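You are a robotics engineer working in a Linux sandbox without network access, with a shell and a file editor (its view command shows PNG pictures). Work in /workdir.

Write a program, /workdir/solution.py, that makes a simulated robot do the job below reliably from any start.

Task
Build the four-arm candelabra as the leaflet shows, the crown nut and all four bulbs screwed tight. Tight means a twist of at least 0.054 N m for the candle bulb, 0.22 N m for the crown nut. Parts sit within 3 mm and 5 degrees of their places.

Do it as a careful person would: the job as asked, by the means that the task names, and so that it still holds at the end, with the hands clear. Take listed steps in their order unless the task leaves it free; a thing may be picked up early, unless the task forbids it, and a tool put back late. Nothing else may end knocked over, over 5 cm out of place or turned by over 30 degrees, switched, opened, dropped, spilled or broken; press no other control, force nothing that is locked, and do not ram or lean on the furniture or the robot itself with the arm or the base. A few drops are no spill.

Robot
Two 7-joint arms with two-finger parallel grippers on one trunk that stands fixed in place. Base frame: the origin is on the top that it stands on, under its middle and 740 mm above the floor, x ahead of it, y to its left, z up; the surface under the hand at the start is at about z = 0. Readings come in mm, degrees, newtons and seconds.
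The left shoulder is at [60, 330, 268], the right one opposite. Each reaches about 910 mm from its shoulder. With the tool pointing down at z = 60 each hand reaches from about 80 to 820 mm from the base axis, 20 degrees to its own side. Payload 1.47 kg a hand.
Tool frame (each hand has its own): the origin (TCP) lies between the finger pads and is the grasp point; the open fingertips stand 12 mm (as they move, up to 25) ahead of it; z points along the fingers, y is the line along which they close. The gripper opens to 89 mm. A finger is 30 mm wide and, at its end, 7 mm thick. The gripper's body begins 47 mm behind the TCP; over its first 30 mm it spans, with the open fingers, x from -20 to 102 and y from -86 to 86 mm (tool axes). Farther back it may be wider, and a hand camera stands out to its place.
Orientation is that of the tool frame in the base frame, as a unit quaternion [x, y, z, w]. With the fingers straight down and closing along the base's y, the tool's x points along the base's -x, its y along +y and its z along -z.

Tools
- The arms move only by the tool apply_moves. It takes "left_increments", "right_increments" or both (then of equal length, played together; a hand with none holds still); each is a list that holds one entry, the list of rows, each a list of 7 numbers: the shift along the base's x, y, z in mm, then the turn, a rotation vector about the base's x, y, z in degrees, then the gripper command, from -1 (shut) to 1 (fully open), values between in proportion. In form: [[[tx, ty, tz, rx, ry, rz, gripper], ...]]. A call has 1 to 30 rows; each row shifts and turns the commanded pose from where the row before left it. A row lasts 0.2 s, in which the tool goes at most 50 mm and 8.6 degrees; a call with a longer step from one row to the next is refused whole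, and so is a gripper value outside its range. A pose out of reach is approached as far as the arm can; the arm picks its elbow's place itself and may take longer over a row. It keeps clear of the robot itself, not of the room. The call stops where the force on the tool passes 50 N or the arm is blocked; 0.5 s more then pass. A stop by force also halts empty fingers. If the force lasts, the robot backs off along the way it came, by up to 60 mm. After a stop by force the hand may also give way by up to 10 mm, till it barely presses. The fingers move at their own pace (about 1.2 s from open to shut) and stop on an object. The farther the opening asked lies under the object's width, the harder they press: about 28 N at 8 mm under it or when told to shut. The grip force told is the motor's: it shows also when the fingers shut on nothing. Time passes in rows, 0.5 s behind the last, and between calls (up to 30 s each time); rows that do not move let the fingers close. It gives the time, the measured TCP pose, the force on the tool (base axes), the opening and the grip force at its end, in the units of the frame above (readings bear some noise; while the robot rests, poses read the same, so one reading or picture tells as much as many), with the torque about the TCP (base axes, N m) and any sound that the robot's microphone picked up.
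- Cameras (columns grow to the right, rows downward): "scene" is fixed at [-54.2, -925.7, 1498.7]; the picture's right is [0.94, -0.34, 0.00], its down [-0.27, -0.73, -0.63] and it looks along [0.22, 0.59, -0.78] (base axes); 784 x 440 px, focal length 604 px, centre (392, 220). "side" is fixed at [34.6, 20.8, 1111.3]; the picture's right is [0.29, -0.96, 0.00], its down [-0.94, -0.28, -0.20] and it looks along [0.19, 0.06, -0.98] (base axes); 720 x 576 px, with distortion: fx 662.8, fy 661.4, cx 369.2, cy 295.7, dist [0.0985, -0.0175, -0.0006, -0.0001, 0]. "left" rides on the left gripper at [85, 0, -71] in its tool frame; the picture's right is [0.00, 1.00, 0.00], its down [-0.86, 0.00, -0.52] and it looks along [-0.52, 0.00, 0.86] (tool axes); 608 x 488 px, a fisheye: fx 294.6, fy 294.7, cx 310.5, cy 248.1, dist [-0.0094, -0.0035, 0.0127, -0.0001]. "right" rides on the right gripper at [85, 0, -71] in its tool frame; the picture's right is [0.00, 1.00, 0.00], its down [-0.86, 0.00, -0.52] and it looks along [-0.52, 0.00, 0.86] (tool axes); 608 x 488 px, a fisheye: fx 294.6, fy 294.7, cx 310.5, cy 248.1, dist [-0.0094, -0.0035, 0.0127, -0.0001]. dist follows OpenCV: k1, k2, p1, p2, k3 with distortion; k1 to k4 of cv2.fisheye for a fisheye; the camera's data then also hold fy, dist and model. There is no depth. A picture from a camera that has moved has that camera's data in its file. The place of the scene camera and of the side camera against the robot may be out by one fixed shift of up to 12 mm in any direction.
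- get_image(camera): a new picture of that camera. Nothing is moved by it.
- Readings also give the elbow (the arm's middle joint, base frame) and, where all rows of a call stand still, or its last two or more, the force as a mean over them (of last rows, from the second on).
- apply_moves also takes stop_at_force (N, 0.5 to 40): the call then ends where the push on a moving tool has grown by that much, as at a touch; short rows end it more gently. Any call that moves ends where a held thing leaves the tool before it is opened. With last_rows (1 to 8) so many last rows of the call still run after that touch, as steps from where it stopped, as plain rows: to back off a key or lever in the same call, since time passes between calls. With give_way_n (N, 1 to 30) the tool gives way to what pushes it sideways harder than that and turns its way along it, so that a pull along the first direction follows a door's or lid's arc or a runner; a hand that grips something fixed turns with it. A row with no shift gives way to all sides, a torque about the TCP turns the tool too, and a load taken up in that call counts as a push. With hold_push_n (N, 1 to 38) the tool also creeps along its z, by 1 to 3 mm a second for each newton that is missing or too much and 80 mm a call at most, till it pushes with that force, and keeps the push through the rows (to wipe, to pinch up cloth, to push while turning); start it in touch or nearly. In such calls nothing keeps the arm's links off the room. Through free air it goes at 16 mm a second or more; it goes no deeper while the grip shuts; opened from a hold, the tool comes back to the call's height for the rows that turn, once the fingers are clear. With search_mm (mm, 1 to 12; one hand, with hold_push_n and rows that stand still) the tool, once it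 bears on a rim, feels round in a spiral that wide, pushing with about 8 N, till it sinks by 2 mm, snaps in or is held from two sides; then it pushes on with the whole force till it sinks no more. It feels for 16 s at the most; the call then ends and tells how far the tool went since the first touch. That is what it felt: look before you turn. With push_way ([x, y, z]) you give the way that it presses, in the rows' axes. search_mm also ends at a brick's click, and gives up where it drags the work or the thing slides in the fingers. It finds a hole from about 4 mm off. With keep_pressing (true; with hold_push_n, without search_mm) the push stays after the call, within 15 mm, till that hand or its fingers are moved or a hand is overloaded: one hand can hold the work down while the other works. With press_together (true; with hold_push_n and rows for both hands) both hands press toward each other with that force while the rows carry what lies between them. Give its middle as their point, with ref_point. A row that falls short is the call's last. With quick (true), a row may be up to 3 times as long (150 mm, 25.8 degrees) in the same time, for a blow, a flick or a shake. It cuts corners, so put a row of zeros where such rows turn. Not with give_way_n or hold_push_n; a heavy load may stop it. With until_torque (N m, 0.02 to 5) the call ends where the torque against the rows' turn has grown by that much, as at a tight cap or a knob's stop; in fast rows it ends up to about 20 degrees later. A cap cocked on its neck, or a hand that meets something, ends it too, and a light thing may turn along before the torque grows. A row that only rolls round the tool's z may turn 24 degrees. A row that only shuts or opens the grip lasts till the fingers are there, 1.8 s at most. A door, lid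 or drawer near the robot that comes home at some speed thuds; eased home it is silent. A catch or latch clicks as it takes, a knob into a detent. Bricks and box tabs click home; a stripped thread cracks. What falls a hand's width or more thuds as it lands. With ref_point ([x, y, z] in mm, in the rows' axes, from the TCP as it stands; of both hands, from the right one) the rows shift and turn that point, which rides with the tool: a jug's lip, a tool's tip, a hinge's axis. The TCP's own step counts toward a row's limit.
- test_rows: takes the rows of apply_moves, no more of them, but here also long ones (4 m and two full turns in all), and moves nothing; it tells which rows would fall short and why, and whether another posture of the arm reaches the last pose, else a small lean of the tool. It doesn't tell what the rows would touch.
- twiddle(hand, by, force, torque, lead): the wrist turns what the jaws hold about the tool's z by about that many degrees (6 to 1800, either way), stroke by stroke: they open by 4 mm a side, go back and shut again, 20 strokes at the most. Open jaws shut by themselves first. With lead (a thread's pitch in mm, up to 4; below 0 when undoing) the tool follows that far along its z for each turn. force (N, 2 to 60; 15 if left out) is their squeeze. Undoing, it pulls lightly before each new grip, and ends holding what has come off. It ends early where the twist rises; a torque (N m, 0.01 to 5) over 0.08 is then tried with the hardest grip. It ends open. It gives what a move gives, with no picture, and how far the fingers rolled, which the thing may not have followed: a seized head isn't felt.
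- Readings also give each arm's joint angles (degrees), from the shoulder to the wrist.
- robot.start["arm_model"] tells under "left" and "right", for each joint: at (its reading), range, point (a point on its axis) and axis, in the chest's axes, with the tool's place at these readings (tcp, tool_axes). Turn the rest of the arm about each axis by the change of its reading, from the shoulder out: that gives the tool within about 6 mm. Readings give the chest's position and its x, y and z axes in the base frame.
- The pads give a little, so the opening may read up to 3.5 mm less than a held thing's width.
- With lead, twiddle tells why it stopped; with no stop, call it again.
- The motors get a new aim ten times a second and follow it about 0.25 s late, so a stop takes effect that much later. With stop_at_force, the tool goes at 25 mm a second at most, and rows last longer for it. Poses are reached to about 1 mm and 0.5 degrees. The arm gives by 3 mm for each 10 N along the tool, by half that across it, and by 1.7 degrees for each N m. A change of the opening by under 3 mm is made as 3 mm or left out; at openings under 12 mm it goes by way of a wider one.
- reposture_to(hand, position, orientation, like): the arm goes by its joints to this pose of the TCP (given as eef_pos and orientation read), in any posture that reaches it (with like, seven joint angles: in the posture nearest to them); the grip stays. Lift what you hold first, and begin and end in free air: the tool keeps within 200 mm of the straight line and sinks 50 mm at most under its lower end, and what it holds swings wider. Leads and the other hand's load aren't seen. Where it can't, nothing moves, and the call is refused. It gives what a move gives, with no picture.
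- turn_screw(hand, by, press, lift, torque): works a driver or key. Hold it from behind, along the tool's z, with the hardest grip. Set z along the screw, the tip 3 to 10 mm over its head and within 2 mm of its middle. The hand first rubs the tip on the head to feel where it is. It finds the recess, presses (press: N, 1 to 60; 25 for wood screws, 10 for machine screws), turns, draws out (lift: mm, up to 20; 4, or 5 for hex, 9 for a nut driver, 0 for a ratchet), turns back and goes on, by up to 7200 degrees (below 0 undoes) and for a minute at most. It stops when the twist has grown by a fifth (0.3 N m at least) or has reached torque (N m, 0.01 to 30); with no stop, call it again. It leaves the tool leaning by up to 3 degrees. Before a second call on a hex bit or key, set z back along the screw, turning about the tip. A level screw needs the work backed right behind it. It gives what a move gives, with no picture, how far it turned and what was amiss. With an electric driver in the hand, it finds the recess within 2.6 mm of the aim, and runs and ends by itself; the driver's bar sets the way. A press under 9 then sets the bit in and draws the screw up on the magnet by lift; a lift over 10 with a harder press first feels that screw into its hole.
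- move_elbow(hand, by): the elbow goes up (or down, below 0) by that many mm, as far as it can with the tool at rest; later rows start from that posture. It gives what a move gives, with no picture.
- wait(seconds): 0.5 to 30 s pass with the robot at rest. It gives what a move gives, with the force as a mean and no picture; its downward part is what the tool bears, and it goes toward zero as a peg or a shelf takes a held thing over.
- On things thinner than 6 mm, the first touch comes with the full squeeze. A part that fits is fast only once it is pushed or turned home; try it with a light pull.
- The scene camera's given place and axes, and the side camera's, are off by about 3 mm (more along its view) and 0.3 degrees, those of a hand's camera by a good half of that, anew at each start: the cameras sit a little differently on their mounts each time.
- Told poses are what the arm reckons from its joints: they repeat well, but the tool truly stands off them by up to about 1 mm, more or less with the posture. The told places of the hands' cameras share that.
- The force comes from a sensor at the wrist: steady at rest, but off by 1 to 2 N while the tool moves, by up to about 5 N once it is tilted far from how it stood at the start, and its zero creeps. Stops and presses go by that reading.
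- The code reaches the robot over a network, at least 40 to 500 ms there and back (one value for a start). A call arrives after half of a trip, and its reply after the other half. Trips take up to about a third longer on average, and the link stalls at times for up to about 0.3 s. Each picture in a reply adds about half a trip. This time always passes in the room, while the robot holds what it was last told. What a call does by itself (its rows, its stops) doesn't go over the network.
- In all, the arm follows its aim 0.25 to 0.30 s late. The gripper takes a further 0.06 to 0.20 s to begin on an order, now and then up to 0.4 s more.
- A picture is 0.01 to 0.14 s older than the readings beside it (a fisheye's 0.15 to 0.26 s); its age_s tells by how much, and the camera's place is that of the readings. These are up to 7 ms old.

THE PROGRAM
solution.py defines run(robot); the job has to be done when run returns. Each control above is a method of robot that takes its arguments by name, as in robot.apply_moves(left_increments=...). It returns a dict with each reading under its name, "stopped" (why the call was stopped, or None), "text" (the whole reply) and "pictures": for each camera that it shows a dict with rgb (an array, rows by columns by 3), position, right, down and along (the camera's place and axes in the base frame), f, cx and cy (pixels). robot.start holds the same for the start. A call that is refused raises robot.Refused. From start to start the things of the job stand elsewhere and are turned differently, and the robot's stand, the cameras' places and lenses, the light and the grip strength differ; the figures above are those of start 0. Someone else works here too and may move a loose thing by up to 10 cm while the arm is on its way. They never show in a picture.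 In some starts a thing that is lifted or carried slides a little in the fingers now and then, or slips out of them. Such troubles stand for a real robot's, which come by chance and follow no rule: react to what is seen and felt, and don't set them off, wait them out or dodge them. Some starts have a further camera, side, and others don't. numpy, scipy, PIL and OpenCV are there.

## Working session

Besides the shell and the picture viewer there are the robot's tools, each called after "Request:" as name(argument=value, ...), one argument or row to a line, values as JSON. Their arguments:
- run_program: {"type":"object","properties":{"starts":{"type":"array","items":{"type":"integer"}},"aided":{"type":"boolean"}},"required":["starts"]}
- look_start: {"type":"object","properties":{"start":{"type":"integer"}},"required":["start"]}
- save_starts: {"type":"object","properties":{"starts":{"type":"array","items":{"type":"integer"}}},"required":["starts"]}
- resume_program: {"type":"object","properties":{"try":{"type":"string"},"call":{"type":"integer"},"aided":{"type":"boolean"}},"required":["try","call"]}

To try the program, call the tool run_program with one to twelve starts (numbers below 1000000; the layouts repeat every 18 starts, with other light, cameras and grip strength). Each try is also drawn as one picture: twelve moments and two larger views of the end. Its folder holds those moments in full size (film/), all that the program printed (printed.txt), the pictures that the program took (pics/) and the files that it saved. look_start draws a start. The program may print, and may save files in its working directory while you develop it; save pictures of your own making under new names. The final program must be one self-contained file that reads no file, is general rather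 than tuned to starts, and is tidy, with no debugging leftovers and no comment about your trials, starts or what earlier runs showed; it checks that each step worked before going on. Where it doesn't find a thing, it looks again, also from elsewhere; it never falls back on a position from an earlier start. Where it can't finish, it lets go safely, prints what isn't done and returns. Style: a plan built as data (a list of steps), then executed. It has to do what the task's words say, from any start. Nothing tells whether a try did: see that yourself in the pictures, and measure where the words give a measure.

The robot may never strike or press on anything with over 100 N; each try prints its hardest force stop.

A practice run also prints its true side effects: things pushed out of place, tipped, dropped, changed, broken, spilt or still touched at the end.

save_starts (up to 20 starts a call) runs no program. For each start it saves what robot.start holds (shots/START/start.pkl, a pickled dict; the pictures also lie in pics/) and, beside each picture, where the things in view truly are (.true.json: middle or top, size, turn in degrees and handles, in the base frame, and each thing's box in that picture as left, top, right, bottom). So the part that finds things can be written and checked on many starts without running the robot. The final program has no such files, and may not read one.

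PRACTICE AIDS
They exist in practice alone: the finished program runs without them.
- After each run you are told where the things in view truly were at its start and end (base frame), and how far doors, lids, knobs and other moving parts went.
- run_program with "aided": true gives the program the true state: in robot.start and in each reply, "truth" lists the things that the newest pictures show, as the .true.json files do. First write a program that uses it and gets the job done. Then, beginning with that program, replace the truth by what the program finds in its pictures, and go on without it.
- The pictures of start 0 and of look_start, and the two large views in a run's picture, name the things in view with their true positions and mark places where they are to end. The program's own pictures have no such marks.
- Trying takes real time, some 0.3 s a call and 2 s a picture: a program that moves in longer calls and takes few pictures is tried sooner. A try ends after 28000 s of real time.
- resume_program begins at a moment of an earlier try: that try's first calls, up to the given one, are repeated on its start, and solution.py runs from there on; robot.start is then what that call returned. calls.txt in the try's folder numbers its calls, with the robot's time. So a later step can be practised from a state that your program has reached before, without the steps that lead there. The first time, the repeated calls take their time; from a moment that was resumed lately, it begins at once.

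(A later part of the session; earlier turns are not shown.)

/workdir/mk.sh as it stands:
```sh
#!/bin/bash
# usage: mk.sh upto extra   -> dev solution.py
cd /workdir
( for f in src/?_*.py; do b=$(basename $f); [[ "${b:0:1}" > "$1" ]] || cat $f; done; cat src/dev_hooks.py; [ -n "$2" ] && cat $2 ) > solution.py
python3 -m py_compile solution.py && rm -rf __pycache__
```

```bash
cd /workdir; cat src/f_*.py src/g_*.py
```

```text
# ---------------------------------------------------------------- the table and what is on it

# A grip: the point of the part that the pads bear on, the part's width there, the least height of the fingers
# on it, the tool's yaws against it, the push (N) that seats a part held so, and the fingers' play going in.
SPARE = 20
Grip = namedtuple("Grip", "point width floor yaws push spare", defaults=(0, (0,), 4, SPARE))
# entry, enough and thread are a part's heights over its seat: at the rim, once it is in, and where its thread takes.
Handling = namedtuple("Handling", "count grips seat entry enough thread pitch twist", defaults=(0, 0, 0))
HANDLING = {
    ARM: Handling(4, [Grip((8.7, 0, 11.3), 14, 1.3, push=7), Grip((HOLDER_AT, 0, 48), 18, 23, (90, 270))],
                  (SOCKET_AT, 0, HUB_TOP), 21, 5),
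    NUT: Handling(1, [Grip((0, 0, 16.5), 28, 6.5)], (0, 0, 97), 13, 10.8, 9.3, 1.25, 0.32),
    CUP: Handling(4, [Grip((0, 0, 9), 48, 3)], (SOCKET_AT + HOLDER_AT, 0, 104), 42, 20),
    SLEEVE: Handling(4, [Grip((0, 0, 28), 25, 13)], (SOCKET_AT + HOLDER_AT, 0, 108), 38, 25),
    BULB: Handling(4, [Grip((0, 0, 44), 35, 20)], (SOCKET_AT + HOLDER_AT, 0, 130), 16, 13.8, 7.3, 2.8, 0.1)}


RESTS = {ARM: Frame(turn([0, 2, 0]), 36 * UP), NUT: ORIGIN, CUP: ORIGIN, SLEEVE: ORIGIN, BULB: standing(8 * UP)}
ROBOT = np.vstack([[x, y, z] + radius * way(np.arange(0, 360, 8)) for x, y, radius, low, high in [
    (60, 330, 62, 0, 330), (60, -330, 62, 0, 330), (0, 0, 52, 0, 76), (0, 0, 80, 76, 112), (-20, 0, 35, 112, 500)]
    for z in range(low, high, 8)])
SURE, LIKELY = 0.48, 0.35


def spins(shape):
    """The turns about its own axis that leave a part looking the same."""
    return [0] if shape is ARM else range(0, 360, 15)


def likenesses(thing):
    """The frames that fit a part equally well; for a round part that is not upright, those whose y is level."""
    level = bearing(thing.frame.R[2])
    yaws = spins(thing.shape) if thing.shape is ARM or abs(thing.frame.axis[2]) > 0.98 else (level, level + 180)
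    ends = [ORIGIN, SLEEVE.upended] if thing.shape is SLEEVE else [ORIGIN]
    return [thing.frame @ standing([0, 0, 0], yaw) @ end for yaw in yaws for end in ends]


class Cell:
    """What is known of the table and the things on it.

    fitted tells how high each part stands over its seat; doubts are places where a part was not as it had seemed.
    """

    def __init__(self, start):
        self.furniture, self.loose, self.stand, self.fitted, self.doubts = {}, [], None, {}, []
        spots = grid(np.arange(-500, 1200, 6.0), np.arange(-1000, 1200, 6.0), [0])[:, :, 0]
        views = [View(start["pictures"][camera]) for camera in ("scene", "left", "right")]
        top = ndimage.binary_opening(share(views, spots, TABLE, 0) > 0, np.ones((5, 5)))
        patches = ndimage.label(top)[0]
        points = spots[patches == 1 + np.argmax(np.bincount(patches[top] - 1))]
        self.table = standing([0, 0, 0], min(np.arange(-75, 75, 0.5), key=lambda yaw: np.ptp(points @ way(yaw))))
        points = self.table.inverse()(points)
        self.far, self.ends = points[:, 0].max(), (points[:, 1].min(), points[:, 1].max())
        self.near = points[:, 0].min()

    def on_table(self, points, margin=0):
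        x, y, _ = np.moveaxis(self.table.inverse()(points), -1, 0)
        return np.min([x - self.near, self.far - x, y - self.ends[0], self.ends[1] - y], 0) > margin

    def seat(self, shape, place):
        return self.stand @ standing(spin(90 * place) @ HANDLING[shape].seat, 90 * place)

    def part(self, shape, place):
        return Thing(shape, standing(self.fitted[shape, place] * UP) @ self.seat(shape, place))

    def candelabra(self):
        return [Thing(STAND, self.stand)] + [self.part(*key) for key in self.fitted] if self.stand else []

    def things(self):
        return [*self.furniture.values(), *self.candelabra(), *self.loose]

    def free_places(self, shape):
        return [place for place in range(HANDLING[shape].count) if (shape, place) not in self.fitted]

    def missing(self, shape):
        return len(self.free_places(shape)) - sum(thing.shape is shape for thing in self.loose)

    def spots(self, step):
        """A grid of points at the table's height, and which of them are on it."""
        spots = grid(np.arange(-200, 1000.0, step), np.arange(-900, 900.0, step), [0])[:, :, 0]
        return spots, self.on_table(spots)

    def ground(self, step):
        """Like spots, but without those at the robot's feet or behind the leaflet's front."""
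        spots, allowed = self.spots(step)
        allowed &= cKDTree(ROBOT).query(spots, distance_upper_bound=9)[0] > 8
        if LEAFLET in self.furniture:
            x, y, _ = np.moveaxis(self.furniture[LEAFLET].frame.inverse()(spots), -1, 0)
            allowed &= (x < -12) | (abs(y) > 230)
        return spots, allowed

    def find_furniture(self, views):
        taken = []
        for shape, step in ((LEAFLET, 10), (ARM_RACK, 7), (BULB_RACK, 7)):
            spots, allowed = self.spots(step)
            for thing in taken:
                allowed &= length((spots - thing.middle)[..., :2]) > 130
            for frame in guesses(views, shape, ORIGIN, spots, allowed, 1):
                self.furniture[shape] = Thing(shape, frame)
                taken.append(self.furniture[shape])

    def find_stand(self, views):
        """Finds the stand; once it has parts on it, they tell its turn."""
        if self.fitted and self.track(views):
            return True
        for frame in guesses(views, STAND, ORIGIN, *self.spots(5), 3):
            motion, found = fit(views, [Thing(STAND, frame)], frame, [5, 5, 0, 0, 0, 0], (8, 5, 3, 2))
            if found > 0.35:
                self.stand = standing(motion(frame.p), self.stand.yaw if self.stand else 0)
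                if self.fitted:
                    points = self.stand.inverse()(np.vstack([self.part(*key).skin for key in self.fitted]))
                    colours = np.concatenate([shape.colours for shape, _ in self.fitted])
                    self.stand = max((standing(self.stand.p, yaw) for yaw in range(0, 360, 2)),
                                     key=lambda stand: share(views, stand(points[::5]), colours[::5]).mean())
                return not self.fitted or self.track(views)
        return False

    def measure(self, views, thing, enough=SURE):
        """Fits a loose thing to the views and gives the share of its contour that was found."""
        tilting = 0 if abs(thing.frame.axis[2]) > 0.999 and thing.shape not in (ARM, BULB) else 1.5
        pivot = standing(thing.frame.p if thing.frame.axis[2] > 0.99 else thing.middle)
        motion, found = fit(views, [thing], pivot, [4, 4, 0, tilting, tilting, 4], (7, 4, 2, 2))
        if found > enough:
            thing.frame = motion @ thing.frame
        return found

    def search(self, views, shape):
        """Adds the missing parts of a kind that stand upright on the table or in a rack to the loose ones."""
        spots, allowed = self.ground(4)
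        allowed &= length(spots - self.stand.p) > 80
        things = [Thing(shape, frame) for frame in guesses(views, shape, RESTS[shape], spots, allowed, 9)]
        for found, thing in sorted([(self.measure(views, t), t) for t in things], key=lambda entry: -entry[0]):
            others = self.doubts + [other.middle for other in self.loose]
            if found > SURE and self.missing(shape) and all(length(thing.middle - point) > 22 for point in others):
                self.loose.append(thing)

    def confirm(self, views, shape, place, height):
        """Enters a part as fitted if the views show it about that high over the seat, and tells whether they do."""
        self.fitted[shape, place] = height
        thing = self.part(shape, place)
        motion, found = fit(views, [thing], thing.frame, [2, 2, 2, 0, 0, 0])
        coloured = share(views, motion(thing.skin), shape.colours, 0.8).mean()
        say("   STAYED", shape.name, found, coloured, thing.frame.inverse()(motion(thing.frame.p)))  #DEV
        higher = (motion(thing.frame.p) - thing.frame.p)[2]
        if HANDLING[shape].pitch:
            self.fitted[shape, place] += higher
        if found < SURE or coloured < 0.35 or higher > 4 + HANDLING[shape].thread:
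            del self.fitted[shape, place]
        return (shape, place) in self.fitted

    def traces(self, views, shape):
        """The places where most of the views show a kind's colour, the largest first."""
        spots, allowed = self.ground(7)
        allowed &= (spots[..., 0] > 60) & (cKDTree(ROBOT).query(spots, distance_upper_bound=70)[0] > 63)
        voxels = spots[:, :, None] + np.arange(6, 200, 7)[:, None] * UP
        low = (voxels[..., 2] < 50) & self.on_table(voxels, 5 + 1.5 * voxels[..., 2])
        there = allowed[..., None] & (low | (length(spots - self.stand.p) < 150)[..., None])
        there[there] = share(views, voxels[there], shape.colour, 0) > 0.6
        patches = ndimage.label(ndimage.binary_dilation(there))[0][there]
        sizes = np.bincount(patches)
        say("   TRACES", shape.name, np.sort(sizes)[::-1][:8])  #DEV
        return [voxels[there][patches == k].mean(0) for k in np.argsort(-sizes)[:5] if sizes[k] > 7]

    def locate(self, views, shape, starts):
        """Adds the part that fits the views best from one of these frames, if that is a good fit and a new part."""
        def fitted(frame):
            middle = standing(frame(shape.middle))
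            nearest = sorted(views, key=lambda view: length(view.camera.p - middle.p))[:8]
            motion, found = fit(nearest, [Thing(shape, frame)], middle, [5, 5, 5, 12, 12, 12], (5, 3, 2, 2, 2))
            return found, Thing(shape, motion @ frame)

        _, thing = max(map(fitted, starts), key=lambda entry: entry[0])
        found, thing = max(fitted(thing.frame), fitted(thing.frame @ shape.upended), key=lambda entry: entry[0])
        lowest = thing.skin[:, 2].min()
        say("   LOCATE", shape.name, found, thing.middle, tilt(thing.frame.axis), lowest)  #DEV
        known = any(length(thing.middle - other.middle) < 12 for other in self.things() if other.shape is shape)
        if known or lowest < -5 or found < (0.55 if shape is ARM else 0.64):
            return
        for place, frame in itertools.product(self.free_places(shape), likenesses(thing)):
            off = self.seat(shape, place).inverse() @ frame
            if length(off.p[:2]) < 4 and abs(off.p[2]) < HANDLING[shape].thread + 3 and length(turn_of(off.R)) < 10:
                self.fitted[shape, place] = max(0, off.p[2]) * bool(HANDLING[shape].pitch)
                return
        if lowest < 5:
            level = shape is not ARM and abs(thing.frame.axis[2]) > 0.99
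            R = turn(-swing(thing.frame.axis * np.sign(thing.frame.axis[2])) * level) @ thing.frame.R
            thing.frame = Frame(R, thing.middle - R @ shape.middle)
            thing.frame.p[2] -= thing.skin[:, 2].min()
        self.loose.append(thing)

    def find_strays(self, views, shape):
        """Seeks missing parts that have fallen, onto a seat or anywhere else; gives the places that stay unclear."""
        for place in self.free_places(shape):
            if self.missing(shape):
                self.confirm(views, shape, place, HANDLING[shape].thread / 2)
        bare = [view.without(self.things()) for view in views]
        points = self.traces(bare, shape)
        for point in points:
            if self.missing(shape):
                self.locate(views, shape, attitudes(bare, shape, point, 8))
        return points if self.missing(shape) else []

    def doubt(self, thing):
        self.loose.remove(thing)
        self.doubts.append(thing.middle)

    def track(self, views):
        """Follows the candelabra through small shifts and tells whether it is still there."""
        motion, found = fit(views, self.candelabra(), self.stand, [3, 3, 0, 0, 0, 1], (8, 5, 3, 2))
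        say("   TRACK", found, (self.stand.inverse() @ motion @ self.stand).p, motion.yaw)  #DEV
        if found > 0.4:
            self.stand = standing(motion(self.stand.p), self.stand.yaw + motion.yaw)
        return found > 0.4

    def sight(self, views, shape, place):
        """The frame of a seat as the views show the candelabra close round it."""
        seat, things = self.seat(shape, place), self.candelabra()
        rim = standing(seat.p + HANDLING[shape].entry * UP)
        motion, found = fit(views, things, rim, [2, 2, 0, 0, 0, 0], (6, 3, 2), 58)
        say("   SIGHT", found, motion(rim.p) - rim.p)  #DEV
        if found < 0.3:
            raise Failed(f"the place for the {shape.name} was not seen")
        return motion @ seat

    def obstacles(self, without=None, more=ROBOT[:0]):
        points = np.vstack([ROBOT, more] + [thing.skin for thing in self.things() if thing is not without])
        return cKDTree(points, balanced_tree=False, compact_nodes=False)

    def clearance(self, obstacles, body, poses, enough=25):
        """The least room between the body and anything else in these poses, up to what is enough.

        A wall is taken to stand behind the table, with fittings that jut out higher up.
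        """
        for pose in poses:
            frame = frame_of(pose)
            wrist = self.table.inverse()(frame(-WRIST_BACK * UP))
            points = frame(body)
            enough = min(enough, frame(WRIST)[:, 2].min(), self.far + 20 - (points @ self.table.R[:, 0]).max(),
                         self.far - 30 - wrist[0] - 0.8 * max(0, wrist[2] - 480))
            if enough < 2:
                break
            enough = min(enough, obstacles.query(points, distance_upper_bound=enough)[0].min())
        return enough


# ---------------------------------------------------------------- choosing grasps, places and ways

HIGH, HOVER, NEAR = 330, 110, 60
LEANS, STEEPEST = (0, 15, 25, 35, 45, 55, 70, 90, -15, -25, -35, -45, -55, -70, -90), 58
LOW_LEANS = (-15, -25), (15, 55)
LAID = {ARM: [(86, 0, 0), (-86, 0, 0)], NUT: [(0, 0, 0)], CUP: [(0, 0, 0)], BULB: [(0, 74, 0), (0, -74, 0)],
        SLEEVE: [(0, 0, 0), (0, 90, 0), (0, -90, 0)]}
DETOUR = 60


def holds(thing):
    """The proper ways to hold a part where it is: a cost, the part as held, and the tool's frame for it."""
    ground = thing.skin[:, 2].min() + 1.5
    for (rank, grip), frame in itertools.product(enumerate(HANDLING[thing.shape].grips), likenesses(thing)):
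        tip = fingertip(grip.width)
        corners = grid([-16, 16], np.array([-0.5, 0.5]) * (grip.width + SPARE + 15), [tip]).reshape(-1, 3)
        for yaw, lean in itertools.product(grip.yaws, LEANS):
            R = axes_of(pose_of([0, 0, 0], yaw, (0, lean)))
            if tilt(-frame.R @ R[:, 2]) < STEEPEST:
                hold = Frame(R, grip.point - R @ [-11 * frame.R[2] @ R[:, 0], 0, tip - 10])
                hold.p[2] += max(0, grip.floor - hold(corners)[:, 2].min())
                tool = frame @ hold
                tool.p[2] += max(0, ground - tool(corners)[:, 2].min())
                yield 20 * rank, Held(thing.shape, tool.inverse() @ frame, grip), tool


def bites(points):
    """Where pads that end at the origin would clamp the points, given in the tool's axes: a cost, middle and width."""
    margins = np.minimum(15 - abs(points[:, 0]), -points[:, 2])
    order = np.flatnonzero(margins > -2.5)
    order = order[np.argsort(points[order, 1])]
    for piece in np.split(order, 1 + np.flatnonzero(np.diff(points[order, 1]) > 25)):
        firm = points[piece[margins[piece] > 2.5]]
        if len(firm) > 8 and firm[:, 2].min() > -42:
            low, high = points[piece[[0, -1]], 1]
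            wedge = max(firm[0, 1] - low, high - firm[-1, 1])
            a, b = firm[firm[:, 1] < firm[0, 1] + 1.5].mean(0), firm[firm[:, 1] > firm[-1, 1] - 1.5].mean(0)
            if wedge < 2.2 and 6 < high - low < 70 and (skew := length((a - b)[::2]) / (high - low)) < 0.4:
                yield 3 * wedge + 10 * skew, (a + b) / 2, high - low


def pinches(thing):
    """Like holds, but anywhere on the part and with little play; these only serve to lay it aside."""
    shape, frame = thing.shape, likenesses(thing)[0]
    points = frame(shape.edges[:, 0])
    for yaw, lean in itertools.product(frame.yaw + np.arange(0, 360, 15), (0, 25, 45, 55, -25, -45)):
        R, along = axes_of(pose_of([0, 0, 0], yaw, (0, lean))), points @ way(yaw)
        needed = [pose_near(Frame(turn(rest) @ frame.R.T @ R, UP), 0)[4:] for rest in LAID[shape]]
        unrest = min(length(lean - np.clip(lean, *LOW_LEANS)) for lean in needed)
        heights = np.arange(points[:, 2].min() + 1.5 + 16 * abs(R[2, 0]), points[:, 2].max() - 4, 6)
        for distance, height in itertools.product(spaced(along.min() - 12, along.max() + 12, 6), heights):
            tips = Frame(R, distance * way(yaw) + height * UP)
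            for cost, middle, width in bites(tips.inverse()(points)):
                tool = tips @ standing([0, middle[1], -fingertip(width)])
                grip = Grip(frame.inverse()(tips(middle)), width, push=0, spare=10)
                cost += (width + length(grip.point - shape.skin.mean(0))) / 8 + unrest / 4
                yield cost, Held(shape, tool.inverse() @ frame, grip), tool


def lift_for(frame):
    return 28 if frame.p[2] > 4 else 8


def outlook(pose, entry):
    """From where the camera sees the seat past the part that is to be set there with this pose."""
    return shifted(pose, (entry + 52) * UP + (60 + min(0, pose[5])) * way(pose[3]))


def risen(pose):
    return [pose, shifted(pose, max(0, 280 - pose[2]) * UP)]


def varied(options, count=30):
    """The first so many options whose poses, their last entries, are not close to that of an earlier one."""
    poses = []
    for cost, option in options:
        if all(length(option[-1] - pose) > 20 for pose in poses):
            poses.append(option[-1])
            yield cost, option
        if len(poses) == count:
            return


class Planner:
    """Rates poses by the strain on the arm and by the room round the gripper."""

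    def __init__(self, cell):
        self.cell, self.misses = cell, []

    def risk(self, obstacles, body, poses, enough=18, least=5):
        room = self.cell.clearance(obstacles, body, [poses[0], *between(poses, 18, 12)], enough)
        return (enough - room) / 4 if room > least else np.inf

    def effort(self, hand, *poses):
        """The strain in these poses, and a cost for leaning and for going again where a try has failed."""
        lean = length(poses[0][4:])
        again = sum(other is hand and length(poses[0] - pose) < 50 for other, pose in self.misses)
        return max(map(hand.strain, poses)) + lean / 10 + 3 * again if lean < STEEPEST else np.inf

    def route(self, hand, other, goal):
        """The poses to go through to above the goal, at the lowest clear height; none if there is no clear way."""
        obstacles, body = self.cell.obstacles(more=frame_of(other.aim)(other.body)), hand.body
        lowest = max(hand.aim[2], goal[2], 260 if hand.held and hand.held.doubted else 0)
        options = [((z - lowest) / 60, list(hand.way_over(hand.aim, goal, z)))
                   for z in np.arange(lowest, max(lowest, HIGH) + 20, 20)]

        def surcharge(over):
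            return self.risk(obstacles, body, over, 30, 10) + self.risk(obstacles, body, [over[-1], goal], 12)

        return next((over for _, over in cheapest_first(options, surcharge)), None)

    def placements(self, hand, held):
        """The ways to set a held part on a free seat, best first: the place, the part's turn and the pose."""
        handling, obstacles = HANDLING[held.shape], self.cell.obstacles()
        fingers = gripper_skin(held.grip.width + SPARE)
        options = []
        for place, yaw in itertools.product(self.cell.free_places(held.shape), spins(held.shape) if held.grip.push else ()):
            pose = hand.pose_for(self.cell.seat(held.shape, place) @ standing([0, 0, 0], yaw) @ held.frame.inverse())
            cost = self.effort(hand, pose, outlook(pose, handling.entry), backed(pose, NEAR))
            options.append((cost + bool(handling.pitch) * hand.unwound(pose) / 60, (place, yaw, pose)))

        def surcharge(option):
            low, high = shifted(option[2], 7 * UP), shifted(option[2], (handling.entry + 22) * UP)
            return max(self.risk(obstacles, fingers, [backed(low, NEAR), low, high], least=3),
                       self.risk(obstacles, np.vstack([fingers, held.skin]),
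                                 [high, *risen(outlook(option[2], handling.entry))]))

        return cheapest_first(options, surcharge)

    def placing(self, hand, held, known):
        """The cost of the best placement, or that of a detour; known keeps the answers."""
        key = hand, *np.round(turn_of(held.frame.R) / 5), *np.round(held.frame.p / 3)
        if key not in known:
            known[key] = next(self.placements(hand, held), [DETOUR])[0]
        return known[key]

    def grasps(self, hands, things, ways):
        """The ways to take one of the things, best first: hand, thing, hold and pose.

        Things near the stand go first, as it grows over them, and holds that reach no seat come last, as a detour.
        """
        obstacles, known, options = functools.cache(self.cell.obstacles), {}, []
        for thing in things:
            haste = min(length((thing.middle - self.cell.stand.p)[:2]), 260) / 10
            for (cost, held, tool), hand in itertools.product(ways(thing), hands):
                pose = hand.pose_for(tool)
                cost += self.effort(hand, pose, backed(pose, HOVER)) + hand.stretch(pose) / 1000 + 0.5 * hand.parked
                options.append((cost + haste, (hand, thing, held, pose)))

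        def surcharge(option):
            hand, thing, held, pose = option
            fingers = gripper_skin(round(held.grip.width + held.grip.spare))
            low, lifted = shifted(pose, 7 * (ways is holds) * UP), shifted(pose, lift_for(thing.frame) * UP)
            risk = self.risk(obstacles(thing), fingers, [low, backed(low, HOVER)], least=3)
            if risk == np.inf or obstacles(thing).query(hand.wrist(pose))[0] < 60:
                return np.inf
            risk = max(risk, self.risk(obstacles(thing), np.vstack([fingers, held.skin]),
                                       [backed(lifted, 15), *risen(backed(lifted, HOVER))], 12, 3))
            return risk + self.placing(hand, held, known) if ways is holds else risk

        return cheapest_first(options, surcharge)

    def regrasps(self, hands, thing):
        """The hands that can screw a part in from straight above, best first, with the pose to begin in."""
        obstacles, (_, held, tool) = self.cell.obstacles(), next(holds(thing))
        poses = [hand.posed(tool.p, MID_WIND + 135 * hand.sign) for hand in hands]
        options = [(self.effort(hand, pose, backed(pose, NEAR)), (hand, pose)) for hand, pose in zip(hands, poses)]
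        return cheapest_first(options, lambda option: self.risk(
            obstacles, gripper_skin(held.grip.width + SPARE),
            [shifted(option[1], 7 * UP), option[1] + [0, 0, 7, 360, 0, 0]]))

    def crowding(self, hands, spot):
        """A cost for building on a spot: for parts that the arms would overhang, and for seats hard to screw on."""
        cell = copy.copy(self.cell)
        cell.stand = standing(spot, cell.stand.yaw)
        bulbs = [Thing(BULB, cell.seat(BULB, place)) for place in cell.free_places(BULB)]
        return (sum(max(0, 122 - length((thing.middle - spot)[:2])) for thing in cell.loose)
                + sum(next(Planner(cell).regrasps(hands, bulb), [30])[0] for bulb in bulbs))

    def slides(self, hands):
        """The ways to slide the bare stand from a crowded spot to a clearly better one: the hand and its two poses."""
        here, options = self.cell.stand.p, []
        crowding = self.crowding(hands, here)
        others = np.vstack([ROBOT] + [thing.skin for thing in self.cell.things() if thing.shape is not STAND])
        obstacles, ground = cKDTree(others), cKDTree(others[:, :2])
        for distance, angle in itertools.product((25, 45, 70) if crowding > 14 else (), range(0, 360, 30)):
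            spot = here + distance * way(angle)
            if ground.query(np.linspace(here, spot, 4)[1:, :2])[0].min() > 79:
                if (cost := self.crowding(hands, spot) + distance / 20) < crowding - 6:
                    for hand, wind in itertools.product(hands, (90, 180, 270)):
                        start = hand.posed(here + (HUB_TOP - 5) * UP, wind)
                        end = shifted(start, spot - here)
                        options.append((cost + self.effort(hand, start, end), (hand, start, end)))
        return cheapest_first(options, lambda option: self.risk(obstacles, gripper_skin(OPEN), option[1:]))

    def asides(self, hand, other):
        """The poses that set the held part down on free ground, best first.

        It is to end as near to rest as the hand can lean, and so that it can be taken from there straight to a seat.
        """
        held, obstacles, (spots, allowed) = hand.held, self.cell.obstacles(), self.cell.ground(40)
        spots = spots[allowed & self.cell.on_table(spots, 120) & (spots[..., 0] > 140)]
        spots = spots[length(spots - self.cell.stand.p) > 190]
        spots, known, options = spots[obstacles.query(spots + 10 * UP)[0] > 65], {}, []
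        for rotation in LAID[held.shape]:
            rest = Thing(held.shape, Frame(turn(rotation), [0, 0, 0]))
            rest.frame.p -= [*rest.middle[:2], rest.skin[:, 2].min()]
            takes = [(taker, tool) for (_, hold, tool), taker in itertools.product(holds(rest), (hand, other))
                     if tool(WRIST)[:, 2].min() > 5 and self.placing(taker, hold, known) < DETOUR][:32]
            for spot, yaw in itertools.product(spots, range(0, 360, 45)):
                ideal = hand.pose_for(standing(spot, yaw) @ rest.frame @ held.frame.inverse())
                pose = np.r_[ideal[:4], np.clip(ideal[4:], *LOW_LEANS)]
                cost = self.effort(hand, pose, backed(pose, HOVER)) + length(pose[4:] - ideal[4:]) / 2
                if cost < np.inf:
                    pose = shifted(pose, spot - frame_of(pose)(held.middle))
                    pose[2] -= frame_of(pose)(hand.body)[:, 2].min()
                    options.append((cost, (standing(spot, yaw), takes, pose)))

        def surcharge(option):
            place, takes, pose = option
            poses = [(taker, taker.pose_for(place @ tool)) for taker, tool in takes]
            retaking = min([DETOUR] + [self.effort(taker, again, backed(again, HOVER)) for taker, again in poses
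                                       if self.cell.clearance(obstacles, WRIST, [backed(again, HOVER)], 10) > 9])
            return retaking + self.risk(obstacles, hand.body, [pose, *risen(backed(pose, HOVER))], 40, 10)

        return cheapest_first(options, surcharge)
```

```bash
cd /workdir; cat src/h_*.py src/dev_hooks.py
```

```text
# ---------------------------------------------------------------- moving about and looking

LOOKOUTS = [(300, 60), (330, 15), (500, 5), (470, -30), (290, -20), (290, -55)]
CLOSE_UPS = [(40, 80, 150), (130, 20, 170), (220, 80, 190), (310, 50, 150), (175, 60, 230)]


class Crew:
    """The two hands at the table. One of them moves at a time, while the other is parked."""

    def __init__(self, robot):
        self.cell = Cell(robot.start)
        self.planner = Planner(self.cell)
        self.hands = Hand(robot, "left"), Hand(robot, "right")
        self.winds = itertools.cycle((90, 200, 35, 290))

    def other(self, hand):
        return self.hands[hand is self.hands[0]]

    def travel(self, hand, goal, *then):
        """Goes to the goal if the arm can get there and on through the other poses, and tells whether it did."""
        route = self.planner.route(hand, self.other(hand), goal)
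        trouble = hand.shortfall([*route, goal, *then]) if route else "no way"
        if trouble and "another posture" not in trouble:
            return False
        if length(route[0] - hand.aim) > 5 and not hand.move(route[0]):
            return False
        if not all(map(hand.hop, route[int(abs(hand.read("joint angles")[2]) < 15):])):
            return False
        return not hand.shortfall([goal, *then]) and hand.move(goal, rest=2)

    def reach(self, hand, *poses):
        self.park(self.other(hand))
        return self.travel(hand, *poses)

    def park(self, hand):
        if hand.parked:
            return
        wind, obstacles = np.clip(hand.wind(hand.aim), 45, 315), self.cell.obstacles()
        poses = [hand.posed(hand.around(280, heading, HIGH), wind) for heading in range(40, -50, -15)]
        poses.sort(key=lambda pose: self.planner.risk(obstacles, hand.body, [pose], 30))
        if not any(self.travel(hand, pose) for pose in poses):
            raise Failed(f"the {hand.side} hand could not get out of the way")
        hand.parked = True

    def withdraw(self, hand):
        """Leaves the things by the way that the hand came in; what has stuck fast is left where it is."""
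        if hand.refuge is not None:
            if hand.held and not hand.move(shifted(hand.aim, 25 * UP), step=3, stop_at_force=15):
                hand.held = None
            if not hand.held:
                hand.grip(max(hand.opening, hand.width + SPARE))
            refuge, hand.refuge = hand.refuge, None
            hand.go(np.r_[refuge, hand.aim[3:]], step=15)

    def looks(self, hand, poses):
        views, obstacles = [], self.cell.obstacles()
        hand.grip(OPEN)
        for pose in poses:
            if hand.strain(pose) < np.inf and self.cell.clearance(obstacles, hand.body, risen(pose)) > 15:
                if self.reach(hand, pose):
                    views.append(hand.look())
        return views

    def look_round(self, hands):
        wind = next(self.winds)
        return [view for hand in sorted(hands, key=lambda hand: hand.parked)
                for view in self.looks(hand, [hand.posed(hand.around(*spot, HIGH), wind, 20) for spot in LOOKOUTS])]

    def look_at(self, hand, point):
        poses = [(hand.posed(point + z * UP, wind), aside) for wind, aside, z in CLOSE_UPS]
        return self.looks(hand, [shifted(pose, aside * way(pose[3])) for pose, aside in poses])

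    def calibrate(self, hand, views):
        """Corrects the hand's camera and measures the bare stand with it; far views fill in for close ones."""
        close, before = self.look_at(hand, self.cell.stand.p), hand.mount.copy()
        close += [view for view in views if view.mount is hand.mount and len(close) < 3]
        stand = standing(self.cell.stand.p * [1, 1, 0], socket_yaw(close, self.cell.stand))
        stand, found = calibrate(close, hand.mount, stand) if close else (None, 0)
        say("CALIBRATED", hand.side, len(close), found, hand.mount, stand.p, stand.yaw)  #DEV
        if found < 0.55:
            hand.mount[:] = before
            return False
        self.cell.stand = stand
        return True

    def find_parts(self, views):
        cell = self.cell
        cell.loose = [thing for thing in cell.loose if cell.measure(views, thing) > SURE]
        for shape in filter(cell.missing, HANDLING):
            cell.search(views, shape)
        for shape in filter(cell.missing, HANDLING):
            for point in cell.find_strays(views, shape)[:2]:
                close = []
                for hand in sorted(self.hands, key=lambda hand: length(hand.shoulder - point)):
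                    close += self.look_at(hand, point) if len(close) < 4 and cell.missing(shape) else []
                if len(close) > 1:
                    cell.locate(close, shape, attitudes([v.without(cell.things()) for v in close], shape, point, 8))

    def survey(self):
        """Finds the stand and, with empty hands, all else; it looks from further places while anything is missing."""
        cell, free = self.cell, [hand for hand in self.hands if not hand.held]
        unsure = [] if cell.fitted else free
        for _ in range(3):
            views = self.look_round(free)
            if not views or not cell.find_stand(views):
                continue
            if len(free) == 2:
                cell.find_furniture(views)
            unsure = [hand for hand in sorted(unsure, key=lambda hand: hand.parked) if not self.calibrate(hand, views)]
            if len(free) == 2:
                self.find_parts(views)
            say("SURVEY", [(t.shape.name, t.middle, round(t.frame.yaw)) for t in cell.things()])  #DEV
            if not unsure and (len(free) < 2 or not any(map(cell.missing, HANDLING))):
                return
        if cell.stand is None:
            raise Failed("the stand was not found")

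    def show(self, hand):
        """Holds the part out to the other hand's camera, which sees from the side how it lies between the fingers."""
        other = self.other(hand)
        other.grip(0)
        for x, z in itertools.product((300, 240, 360), (270, 300)):
            shown = hand.pose_for(frame_of(pose_of([x, 30 * hand.sign, z], 0, (-45 * hand.sign, 0))))
            eyes = [other.pose_for(frame_of(pose_of(shown[:3] + [0, -gap * hand.sign, 60], 0, (15 * hand.sign, 0))))
                    for gap in (140, 175, 210)]
            if self.reach(hand, shown) and any(self.travel(other, eye) for eye in eyes):
                return hand.remeasure(other.look())
        raise Failed(f"the {hand.held.shape.name} could not be shown to the other hand")


# ---------------------------------------------------------------- the job

POKES = [np.zeros(3), *(1.2 * way(np.arange(0, 360, 90))), *(2.2 * way(np.arange(45, 405, 60)))]


class Job(Crew):
    """screwing is the hand that is still on a part which it has started on its thread, with the part's place."""

    def __init__(self, robot):
        super().__init__(robot)
        self.tight, self.screwing = set(), None

    # taking

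    def close_on(self, hand, pose, width):
        """Goes in along the tool to the pose and grips what is there."""
        hand.refuge = hand.aim[:3]
        hand.move(pose, step=5, rest=2, stop_at_force=6)
        if length(hand.measured()[:3] - pose[:3]) > 3.5:
            raise Failed("the fingers met something on their way in")
        hand.grip(0)
        if abs(hand.width + 0.5 - width) > 3.5:
            raise Failed("the fingers did not close on the part")

    def go_for(self, shape):
        """Brings a hand to above a loose part that it can take."""
        things = [thing for thing in self.cell.loose if thing.shape is shape]
        grasps = (varied(self.planner.grasps(self.hands, things, ways)) for ways in (holds, pinches))
        for cost, (hand, thing, held, pose) in itertools.chain.from_iterable(grasps):
            say("TAKE", shape.name, hand.side, thing.middle, pose, cost, "" if held.grip.push else held.grip)  #DEV
            self.park(self.other(hand))
            seats = [option[-1] for _, option in varied(self.planner.placements(hand, held), 5)]
            troubles = (hand.shortfall([*hand.way_over(hand.aim, seat, 280), seat]) for seat in seats)
            if seats and all(trouble and "another posture" not in trouble for trouble in troubles):
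                continue
            hand.grip(held.grip.width + held.grip.spare)
            if self.reach(hand, backed(pose, HOVER), pose):
                return hand, thing, held, pose, bool(seats)
        raise Failed(f"no {shape.name} is in reach" if things else f"no {shape.name} was found")

    def take(self, shape):
        hand, thing, held, pose, direct = self.go_for(shape)
        hold = thing.frame.inverse() @ frame_of(pose)
        self.planner.misses.append((hand, pose))
        for distance, enough in ((HOVER, SURE), (NEAR, LIKELY)):
            if distance != HOVER:
                hand.go(backed(pose, distance), step=20, rest=2)
            found = self.cell.measure([hand.look()], thing, enough)
            say("   MEASURE", found, thing.frame.p, turn_of(thing.frame.R))  #DEV
            if found <= enough:
                self.cell.doubt(thing)
                raise Failed(f"the {shape.name} is not where it was")
            pose = hand.pose_for(thing.frame @ hold, hand.wind(pose))
        self.close_on(hand, pose, held.grip.width)
        self.cell.loose.remove(thing)
        frame = frame_of(pose) @ held.frame
        held.frame, held.width = frame_of(hand.measured()).inverse() @ frame, hand.width
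        held.frame.p[1] -= held.frame(np.array(held.grip.point))[1]
        held.home = frame if direct and tilt(frame.axis) < 5 else None
        hand.held = held
        lifted = shifted(hand.aim, lift_for(frame) * UP)
        hand.go(lifted, backed(lifted, HOVER), step=5, rest=2, stop_at_force=12)
        hand.refuge = None
        hand.look()
        self.planner.misses.pop()
        return hand

    # setting in and down

    def lower(self, hand, seat, pose_at, entry, bottom, enough):
        """Feels the held part past a rim at the entry height down to the bottom, or far enough toward it."""
        shape = hand.held.shape
        pressing = dict(hold_push_n=hand.held.grip.push, push_way=[0, 0, -1])

        def height():
            return (hand.carries().p - seat.p)[2]

        def press():
            before = np.inf
            while bottom + 1.5 < height() < before - 2:
                before = height()
                hand.move(hand.aim, rest=6, give_way_n=1.5, **pressing)
                say("   PRESSED", hand.carries().p - seat.p)  #DEV

        for poke in POKES[:None if shape is NUT else 3]:
            hand.go(shifted(hand.aim, max(0, entry + 4 - height()) * UP), shifted(pose_at(entry + 4), poke), step=5, rest=1)
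            hand.move(shifted(pose_at(bottom - 4), poke), step=1.2, stop_at_force=2.5)
            say("   TOUCH", hand.carries().p - seat.p)  #DEV
            press()
            if height() > enough and shape is not NUT:
                hand.move(hand.aim, rest=2, search_mm=2.5, **pressing)
                say("   SEARCHED", hand.carries().p - seat.p)  #DEV
            if height() < enough:
                return
        hand.held.doubted = shape is ARM
        raise Failed(f"the {shape.name} did not go in")

    def sight(self, hand, views, shape, place):
        """Adds a view of the seat and gives the seat's frame, unless the candelabra or the held part has moved far."""
        before = hand.held and hand.held.frame.axis
        views.append(hand.look())
        if hand.held and (hand.held.doubted or length(hand.held.frame.axis - before) > 0.15):
            raise Failed(f"the {shape.name} has moved between the fingers")
        if len(views) == 1 and not self.cell.track(views):
            raise Failed("the candelabra is not where it was")
        return self.cell.sight(views, shape, place)

    def set_in(self, hand):
        shape, handling, views = hand.held.shape, HANDLING[hand.held.shape], []
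        if hand.held.doubted and hand.held.grip.push:
            self.show(hand)
        for cost, (place, yaw, pose) in varied(self.planner.placements(hand, hand.held)):
            say("SET", shape.name, place, pose, cost)  #DEV
            if self.reach(hand, outlook(pose, handling.entry), shifted(pose, (handling.entry + 22) * UP), pose):
                break
        else:
            self.put_down(hand)
            raise Failed(f"the {shape.name} had to be laid down for a better hold")

        def pose_at(height):
            return hand.pose_for(seat @ standing(height * UP, yaw) @ hand.held.frame.inverse(), hand.wind(pose))

        self.planner.misses.append((hand, pose))
        seat = self.sight(hand, views, shape, place)
        hand.go(pose_at(handling.entry + 22), step=20, rest=2)
        hand.refuge = hand.aim[:3]
        seat = self.sight(hand, views, shape, place)
        self.lower(hand, seat, pose_at, handling.entry, handling.thread, handling.enough)
        self.planner.misses.pop()
        if handling.pitch and length(hand.aim[4:]) < 3:
            self.start_thread(hand, seat)
            self.screwing = hand, place
        self.cell.fitted[shape, place] = (hand.carries().p - seat.p)[2] if handling.pitch else 0
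        opening, hand.held = hand.width + SPARE, None
        if not self.screwing:
            self.let_go(hand, opening, shape, place)

    def let_go(self, hand, opening, shape, place):
        """Opens, draws back and makes sure that the part has stayed on its seat."""
        hand.grip(opening)
        hand.go(backed(hand.aim, 20), step=7)
        hand.go(backed(hand.aim, NEAR - 20), step=20, rest=2)
        hand.refuge = self.screwing = None
        if not self.cell.confirm([hand.look()], shape, place, self.cell.fitted[shape, place]):
            raise Failed(f"the {shape.name} did not stay on its seat")

    def put_back(self, hand):
        """Returns the held part to where it was taken from."""
        home, lift = hand.held.home, lift_for(hand.held.home)

        def pose_at(height):
            return hand.pose_for(standing(height * UP) @ home @ hand.held.frame.inverse())

        if hand.held.doubted:
            self.show(hand)
        if self.reach(hand, backed(pose_at(lift), HOVER), pose_at(0)):
            hand.refuge = hand.aim[:3]
            hand.go(pose_at(lift), step=5, stop_at_force=6)
            self.lower(hand, home, pose_at, lift - 6, 0, 5)
            hand.held = None

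    def put_down(self, hand):
        """Returns the held part to its place if it can, or else sets it down on free ground."""
        if hand.held.home:
            with contextlib.suppress(Failed):
                self.put_back(hand)
            self.withdraw(hand)
        if hand.held:
            for _, (*_, pose) in varied(self.planner.asides(hand, self.other(hand))):
                if self.reach(hand, backed(pose, HOVER), pose):
                    hand.refuge = hand.aim[:3]
                    hand.move(shifted(pose, -20 * UP), step=4, stop_at_force=3)
                    hand.held = None
                    return self.withdraw(hand)
            raise Failed(f"there is no free ground for the {hand.held.shape.name}")

    # screwing

    def stroke(self, hand):
        """Turns clockwise as far as the last joint goes, pressing lightly."""
        stroke = hand.sign * (hand.wind(hand.aim) - MID_WIND) + 150
        hand.move(hand.aim - [0, 0, 0, stroke, 0, 0], degrees=15, hold_push_n=3.5, give_way_n=1.5, until_torque=0.12)

    def start_thread(self, hand, seat):
        self.stroke(hand)
        say("   STROKE", hand.carries().p - seat.p)  #DEV
        if (hand.carries().p - seat.p)[2] > HANDLING[hand.held.shape].thread + 1.3:
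            raise Failed(f"the {hand.held.shape.name} did not take its thread")

    def regrasp(self, shape, place):
        width = HANDLING[shape].grips[0].width
        for _, (hand, pose) in self.planner.regrasps(self.hands, self.cell.part(shape, place)):
            hand.grip(width + SPARE)
            if self.reach(hand, backed(pose, NEAR), pose):
                break
        else:
            raise Failed(f"the {shape.name} is out of reach for screwing")
        pose[:2] = self.sight(hand, [], shape, place).p[:2]
        hand.go(backed(pose, NEAR))
        self.close_on(hand, pose, width)
        self.stroke(hand)
        return hand

    def screw(self, hand, shape, place):
        """Turns stroke by stroke till a fresh grip meets the full twist at once, or three grips running meet it."""
        handling, bottom, met = HANDLING[shape], hand.aim[2] - self.cell.fitted[shape, place], 0
        for effort in [1] * 6 + [0.85] * 3:
            hand.work("twiddle", by=1080, lead=handling.pitch, torque=effort * handling.twist)
            self.cell.fitted[shape, place] = hand.aim[2] - bottom
            say("   TWIDDLED", hand.aim[2] - bottom, hand.reply["stopped"], hand.reply.get("fingers rolled"))  #DEV
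            met = met + 1 if "torque asked for" in str(hand.reply["stopped"]) else 0
            if met == 3 or met and abs(hand.reply["fingers rolled"]) < 30:
                break
            if hand.aim[2] < bottom:
                hand.go(shifted(hand.aim, (bottom + 1.5 - hand.aim[2]) * UP))
        else:
            raise Failed(f"the {shape.name} did not get tight")
        self.cell.fitted[shape, place] = 0
        opening = handling.grips[0].width + SPARE
        if shape is BULB:
            self.straighten(hand, opening, self.cell.seat(shape, place))
        self.let_go(hand, opening, shape, place)
        if self.cell.fitted[shape, place] > 4:
            raise Failed(f"the {shape.name} has stopped high on its thread")
        self.tight.add((shape, place))

    def straighten(self, hand, opening, seat):
        """Screwing a bulb turns its arm in the socket; shutting the fingers across the bulb's place turns it back."""
        middle = hand.posed(seat.p, MID_WIND)[3]
        yaw = middle + wrap(seat.yaw - middle, 180)
        hand.grip(opening)
        hand.go(np.r_[hand.aim[:3], yaw, hand.aim[4:]], degrees=15)
        hand.go(pose_of([*seat.p[:2], hand.aim[2]], yaw), rest=1)
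        hand.grip(0)

    # steps

    def make_room(self):
        """Slides the stand by its hub if it stands too close to the parts or to the robot for the building."""
        for _, (hand, start, end) in varied(self.planner.slides(self.hands)):
            say("SLIDE", hand.side, start, end)  #DEV
            hand.grip(OPEN)
            if self.reach(hand, backed(start, NEAR), start, end):
                if not self.cell.track([hand.look()]) or length((self.cell.stand.p - start[:3])[:2]) > 5:
                    raise Failed("the stand is not where it was")
                self.close_on(hand, start, 68)
                hand.move(backed(start, 1.5), backed(end, 1.5), end, step=4)
                hand.refuge = backed(hand.aim, NEAR)[:3]
                self.withdraw(hand)
                return self.survey()

    def insert(self, shape, count):
        """Sets parts of a kind in till that many are on the candelabra."""
        while HANDLING[shape].count - len(self.cell.free_places(shape)) < count:
            self.set_in(next((hand for hand in self.hands if hand.held), None) or self.take(shape))

    def tighten(self, shape, count):
        """Screws down that many parts of a kind; one that has come off again is first set in anew."""
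        self.insert(shape, count)
        if self.screwing:
            self.screw(self.screwing[0], shape, self.screwing[1])
        for key in [key for key in self.cell.fitted if key[0] is shape and key not in self.tight]:
            self.screw(self.regrasp(*key), *key)

    def recover(self, give_up_part):
        """Frees the hands, and forgets threaded parts that are not yet tight so that they are sought afresh."""
        self.screwing = None
        self.cell.fitted = {key: height for key, height in self.cell.fitted.items()
                            if key in self.tight or not HANDLING[key[0]].pitch}
        for hand in self.hands:
            self.withdraw(hand)
            if hand.held and give_up_part:
                self.put_down(hand)

    def stand_clear(self):
        for hand in self.hands:
            self.park(hand)


Step = namedtuple("Step", "title action arguments")
PLAN = [
    Step("find the stand and the parts", Job.survey, ()),
    Step("see that the stand has room", Job.make_room, ()),
    *[Step(f"set in arm {n}", Job.insert, (ARM, n)) for n in range(1, 5)],
    Step("set on the crown nut", Job.insert, (NUT, 1)),
    Step("screw the crown nut tight", Job.tighten, (NUT, 1)),
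    *[Step(f"set on drip cup {n}", Job.insert, (CUP, n)) for n in range(1, 5)],
    *[Step(f"set on sleeve {n}", Job.insert, (SLEEVE, n)) for n in range(1, 5)],
    *[step for n in range(1, 5) for step in (Step(f"set in bulb {n}", Job.insert, (BULB, n)),
                                             Step(f"screw bulb {n} tight", Job.tighten, (BULB, n)))],
    Step("take the hands clear", Job.stand_clear, ()),
]
TRIES = 12


def carry_out(job, step):
    """Tries a step several times, looking the table over again after each failure."""
    for attempt in range(TRIES):
        try:
            if attempt:
                job.recover(give_up_part=attempt % 3 == 0)
                job.survey()
            say("STEP", step.title, attempt)  #DEV
            step.action(job, *step.arguments)
            job.cell.doubts.clear()
            return True
        except (Failed, ValueError, ArithmeticError, LookupError) as trouble:
            isinstance(trouble, Failed) or say("CRASH", __import__("traceback").format_exc())  #DEV
            print(f"{step.title}: {trouble}")
            say("FAILED", step.title, trouble)  #DEV
    return False


def run(robot):
    job = Job(robot)
    for number, step in enumerate(PLAN):
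        if not carry_out(job, step):
            with contextlib.suppress(Failed):
                job.recover(give_up_part=True)
                job.stand_clear()
            print("Not done:", "; ".join(step.title for step in PLAN[number:-1]))
            return
    print("The candelabra is built.")
import pickle, time
LOG = open('log.txt', 'w')
np.set_printoptions(suppress=True, precision=1, linewidth=200)
CALLS = [0]; SHOTS = []
def say(*a):
    print(*[round(float(x), 2) if isinstance(x, (float, np.floating)) else x for x in a], file=LOG, flush=True)
def trace(hand, control, arguments):
    r = hand.reply
    extra = {k: v for k, v in r.items() if not k.startswith(('left_', 'right_', 'chest', 'stops so')) and k not in ('text', 'time', 'pictures', 'truth') and v is not None and 'joints allow' not in k and not k.startswith('stopped in')}
    opts = {k: v for k, v in arguments.items() if 'increments' not in k and k != 'hand'}
    say('   .', r['time'], hand.side[0], control[:5], hand.measured(), 'F', hand.read('wrist_force'), 'Mz', float(hand.read('moment')[2]), 'w', float(hand.read('width')), 'j', hand.read('joint angles').round().astype(int), opts or '', str(extra)[:170] if extra else '')
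def keep(hand, view, picture):
    view.tag = len(SHOTS)
    SHOTS.append(dict(side=hand.side, picture={k: v for k, v in picture.items() if k != 'rgb'}, R=view.tool.R, p=view.tool.p.copy(), opening=hand.width, held=hand.held and (hand.held.shape.name, hand.held.frame.R.copy(), hand.held.frame.p.copy()), mount=hand.mount.copy(), time=hand.reply['time']))
    pickle.dump(SHOTS, open('shots.pkl', 'wb'))
    say('   # pic', view.tag)
```

```bash
cd /workdir; cp -r src dev/src_bak_032; ./mk.sh z; tail -5 solution.py; ls runs | tail -12; df -h /workdir | tail -1; du -sh runs; cat dev/lg.sh
```

```text
def keep(hand, view, picture):
    view.tag = len(SHOTS)
    SHOTS.append(dict(side=hand.side, picture={k: v for k, v in picture.items() if k != 'rgb'}, R=view.tool.R, p=view.tool.p.copy(), opening=hand.width, held=hand.held and (hand.held.shape.name, hand.held.frame.R.copy(), hand.held.frame.p.copy()), mount=hand.mount.copy(), time=hand.reply['time']))
    pickle.dump(SHOTS, open('shots.pkl', 'wb'))
    say('   # pic', view.tag)
030_start3
030_start4
030_start5
030_start6
031_start1
031_start14
031_start2
031_start3
031_start4
031_start5
031_start7
031_start8
/dev/vda        252G  5.5G   76G   7% /
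3.9G	runs
#!/bin/bash
# lg.sh run from to
grep -v "^   \. \|# pic\|GAUGE\|SIGHT\|TRACK\|PRESSED\|TWIDDLED\|STROKE" /workdir/runs/$1/log.txt | awk -v a="$2" -v b="$3" 'index($0,a){f=1} f&&b!=""&&index($0,b){exit} f{print}' | sed -e 's/^SURVEY.*/SURVEY/' -e 's/ hand would fall short://' -e 's/Grip(point=array//' -e 's/width=np.float64//' | cut -c1-${4:-150} | uniq -c | sed 's/^ *1 //'
```

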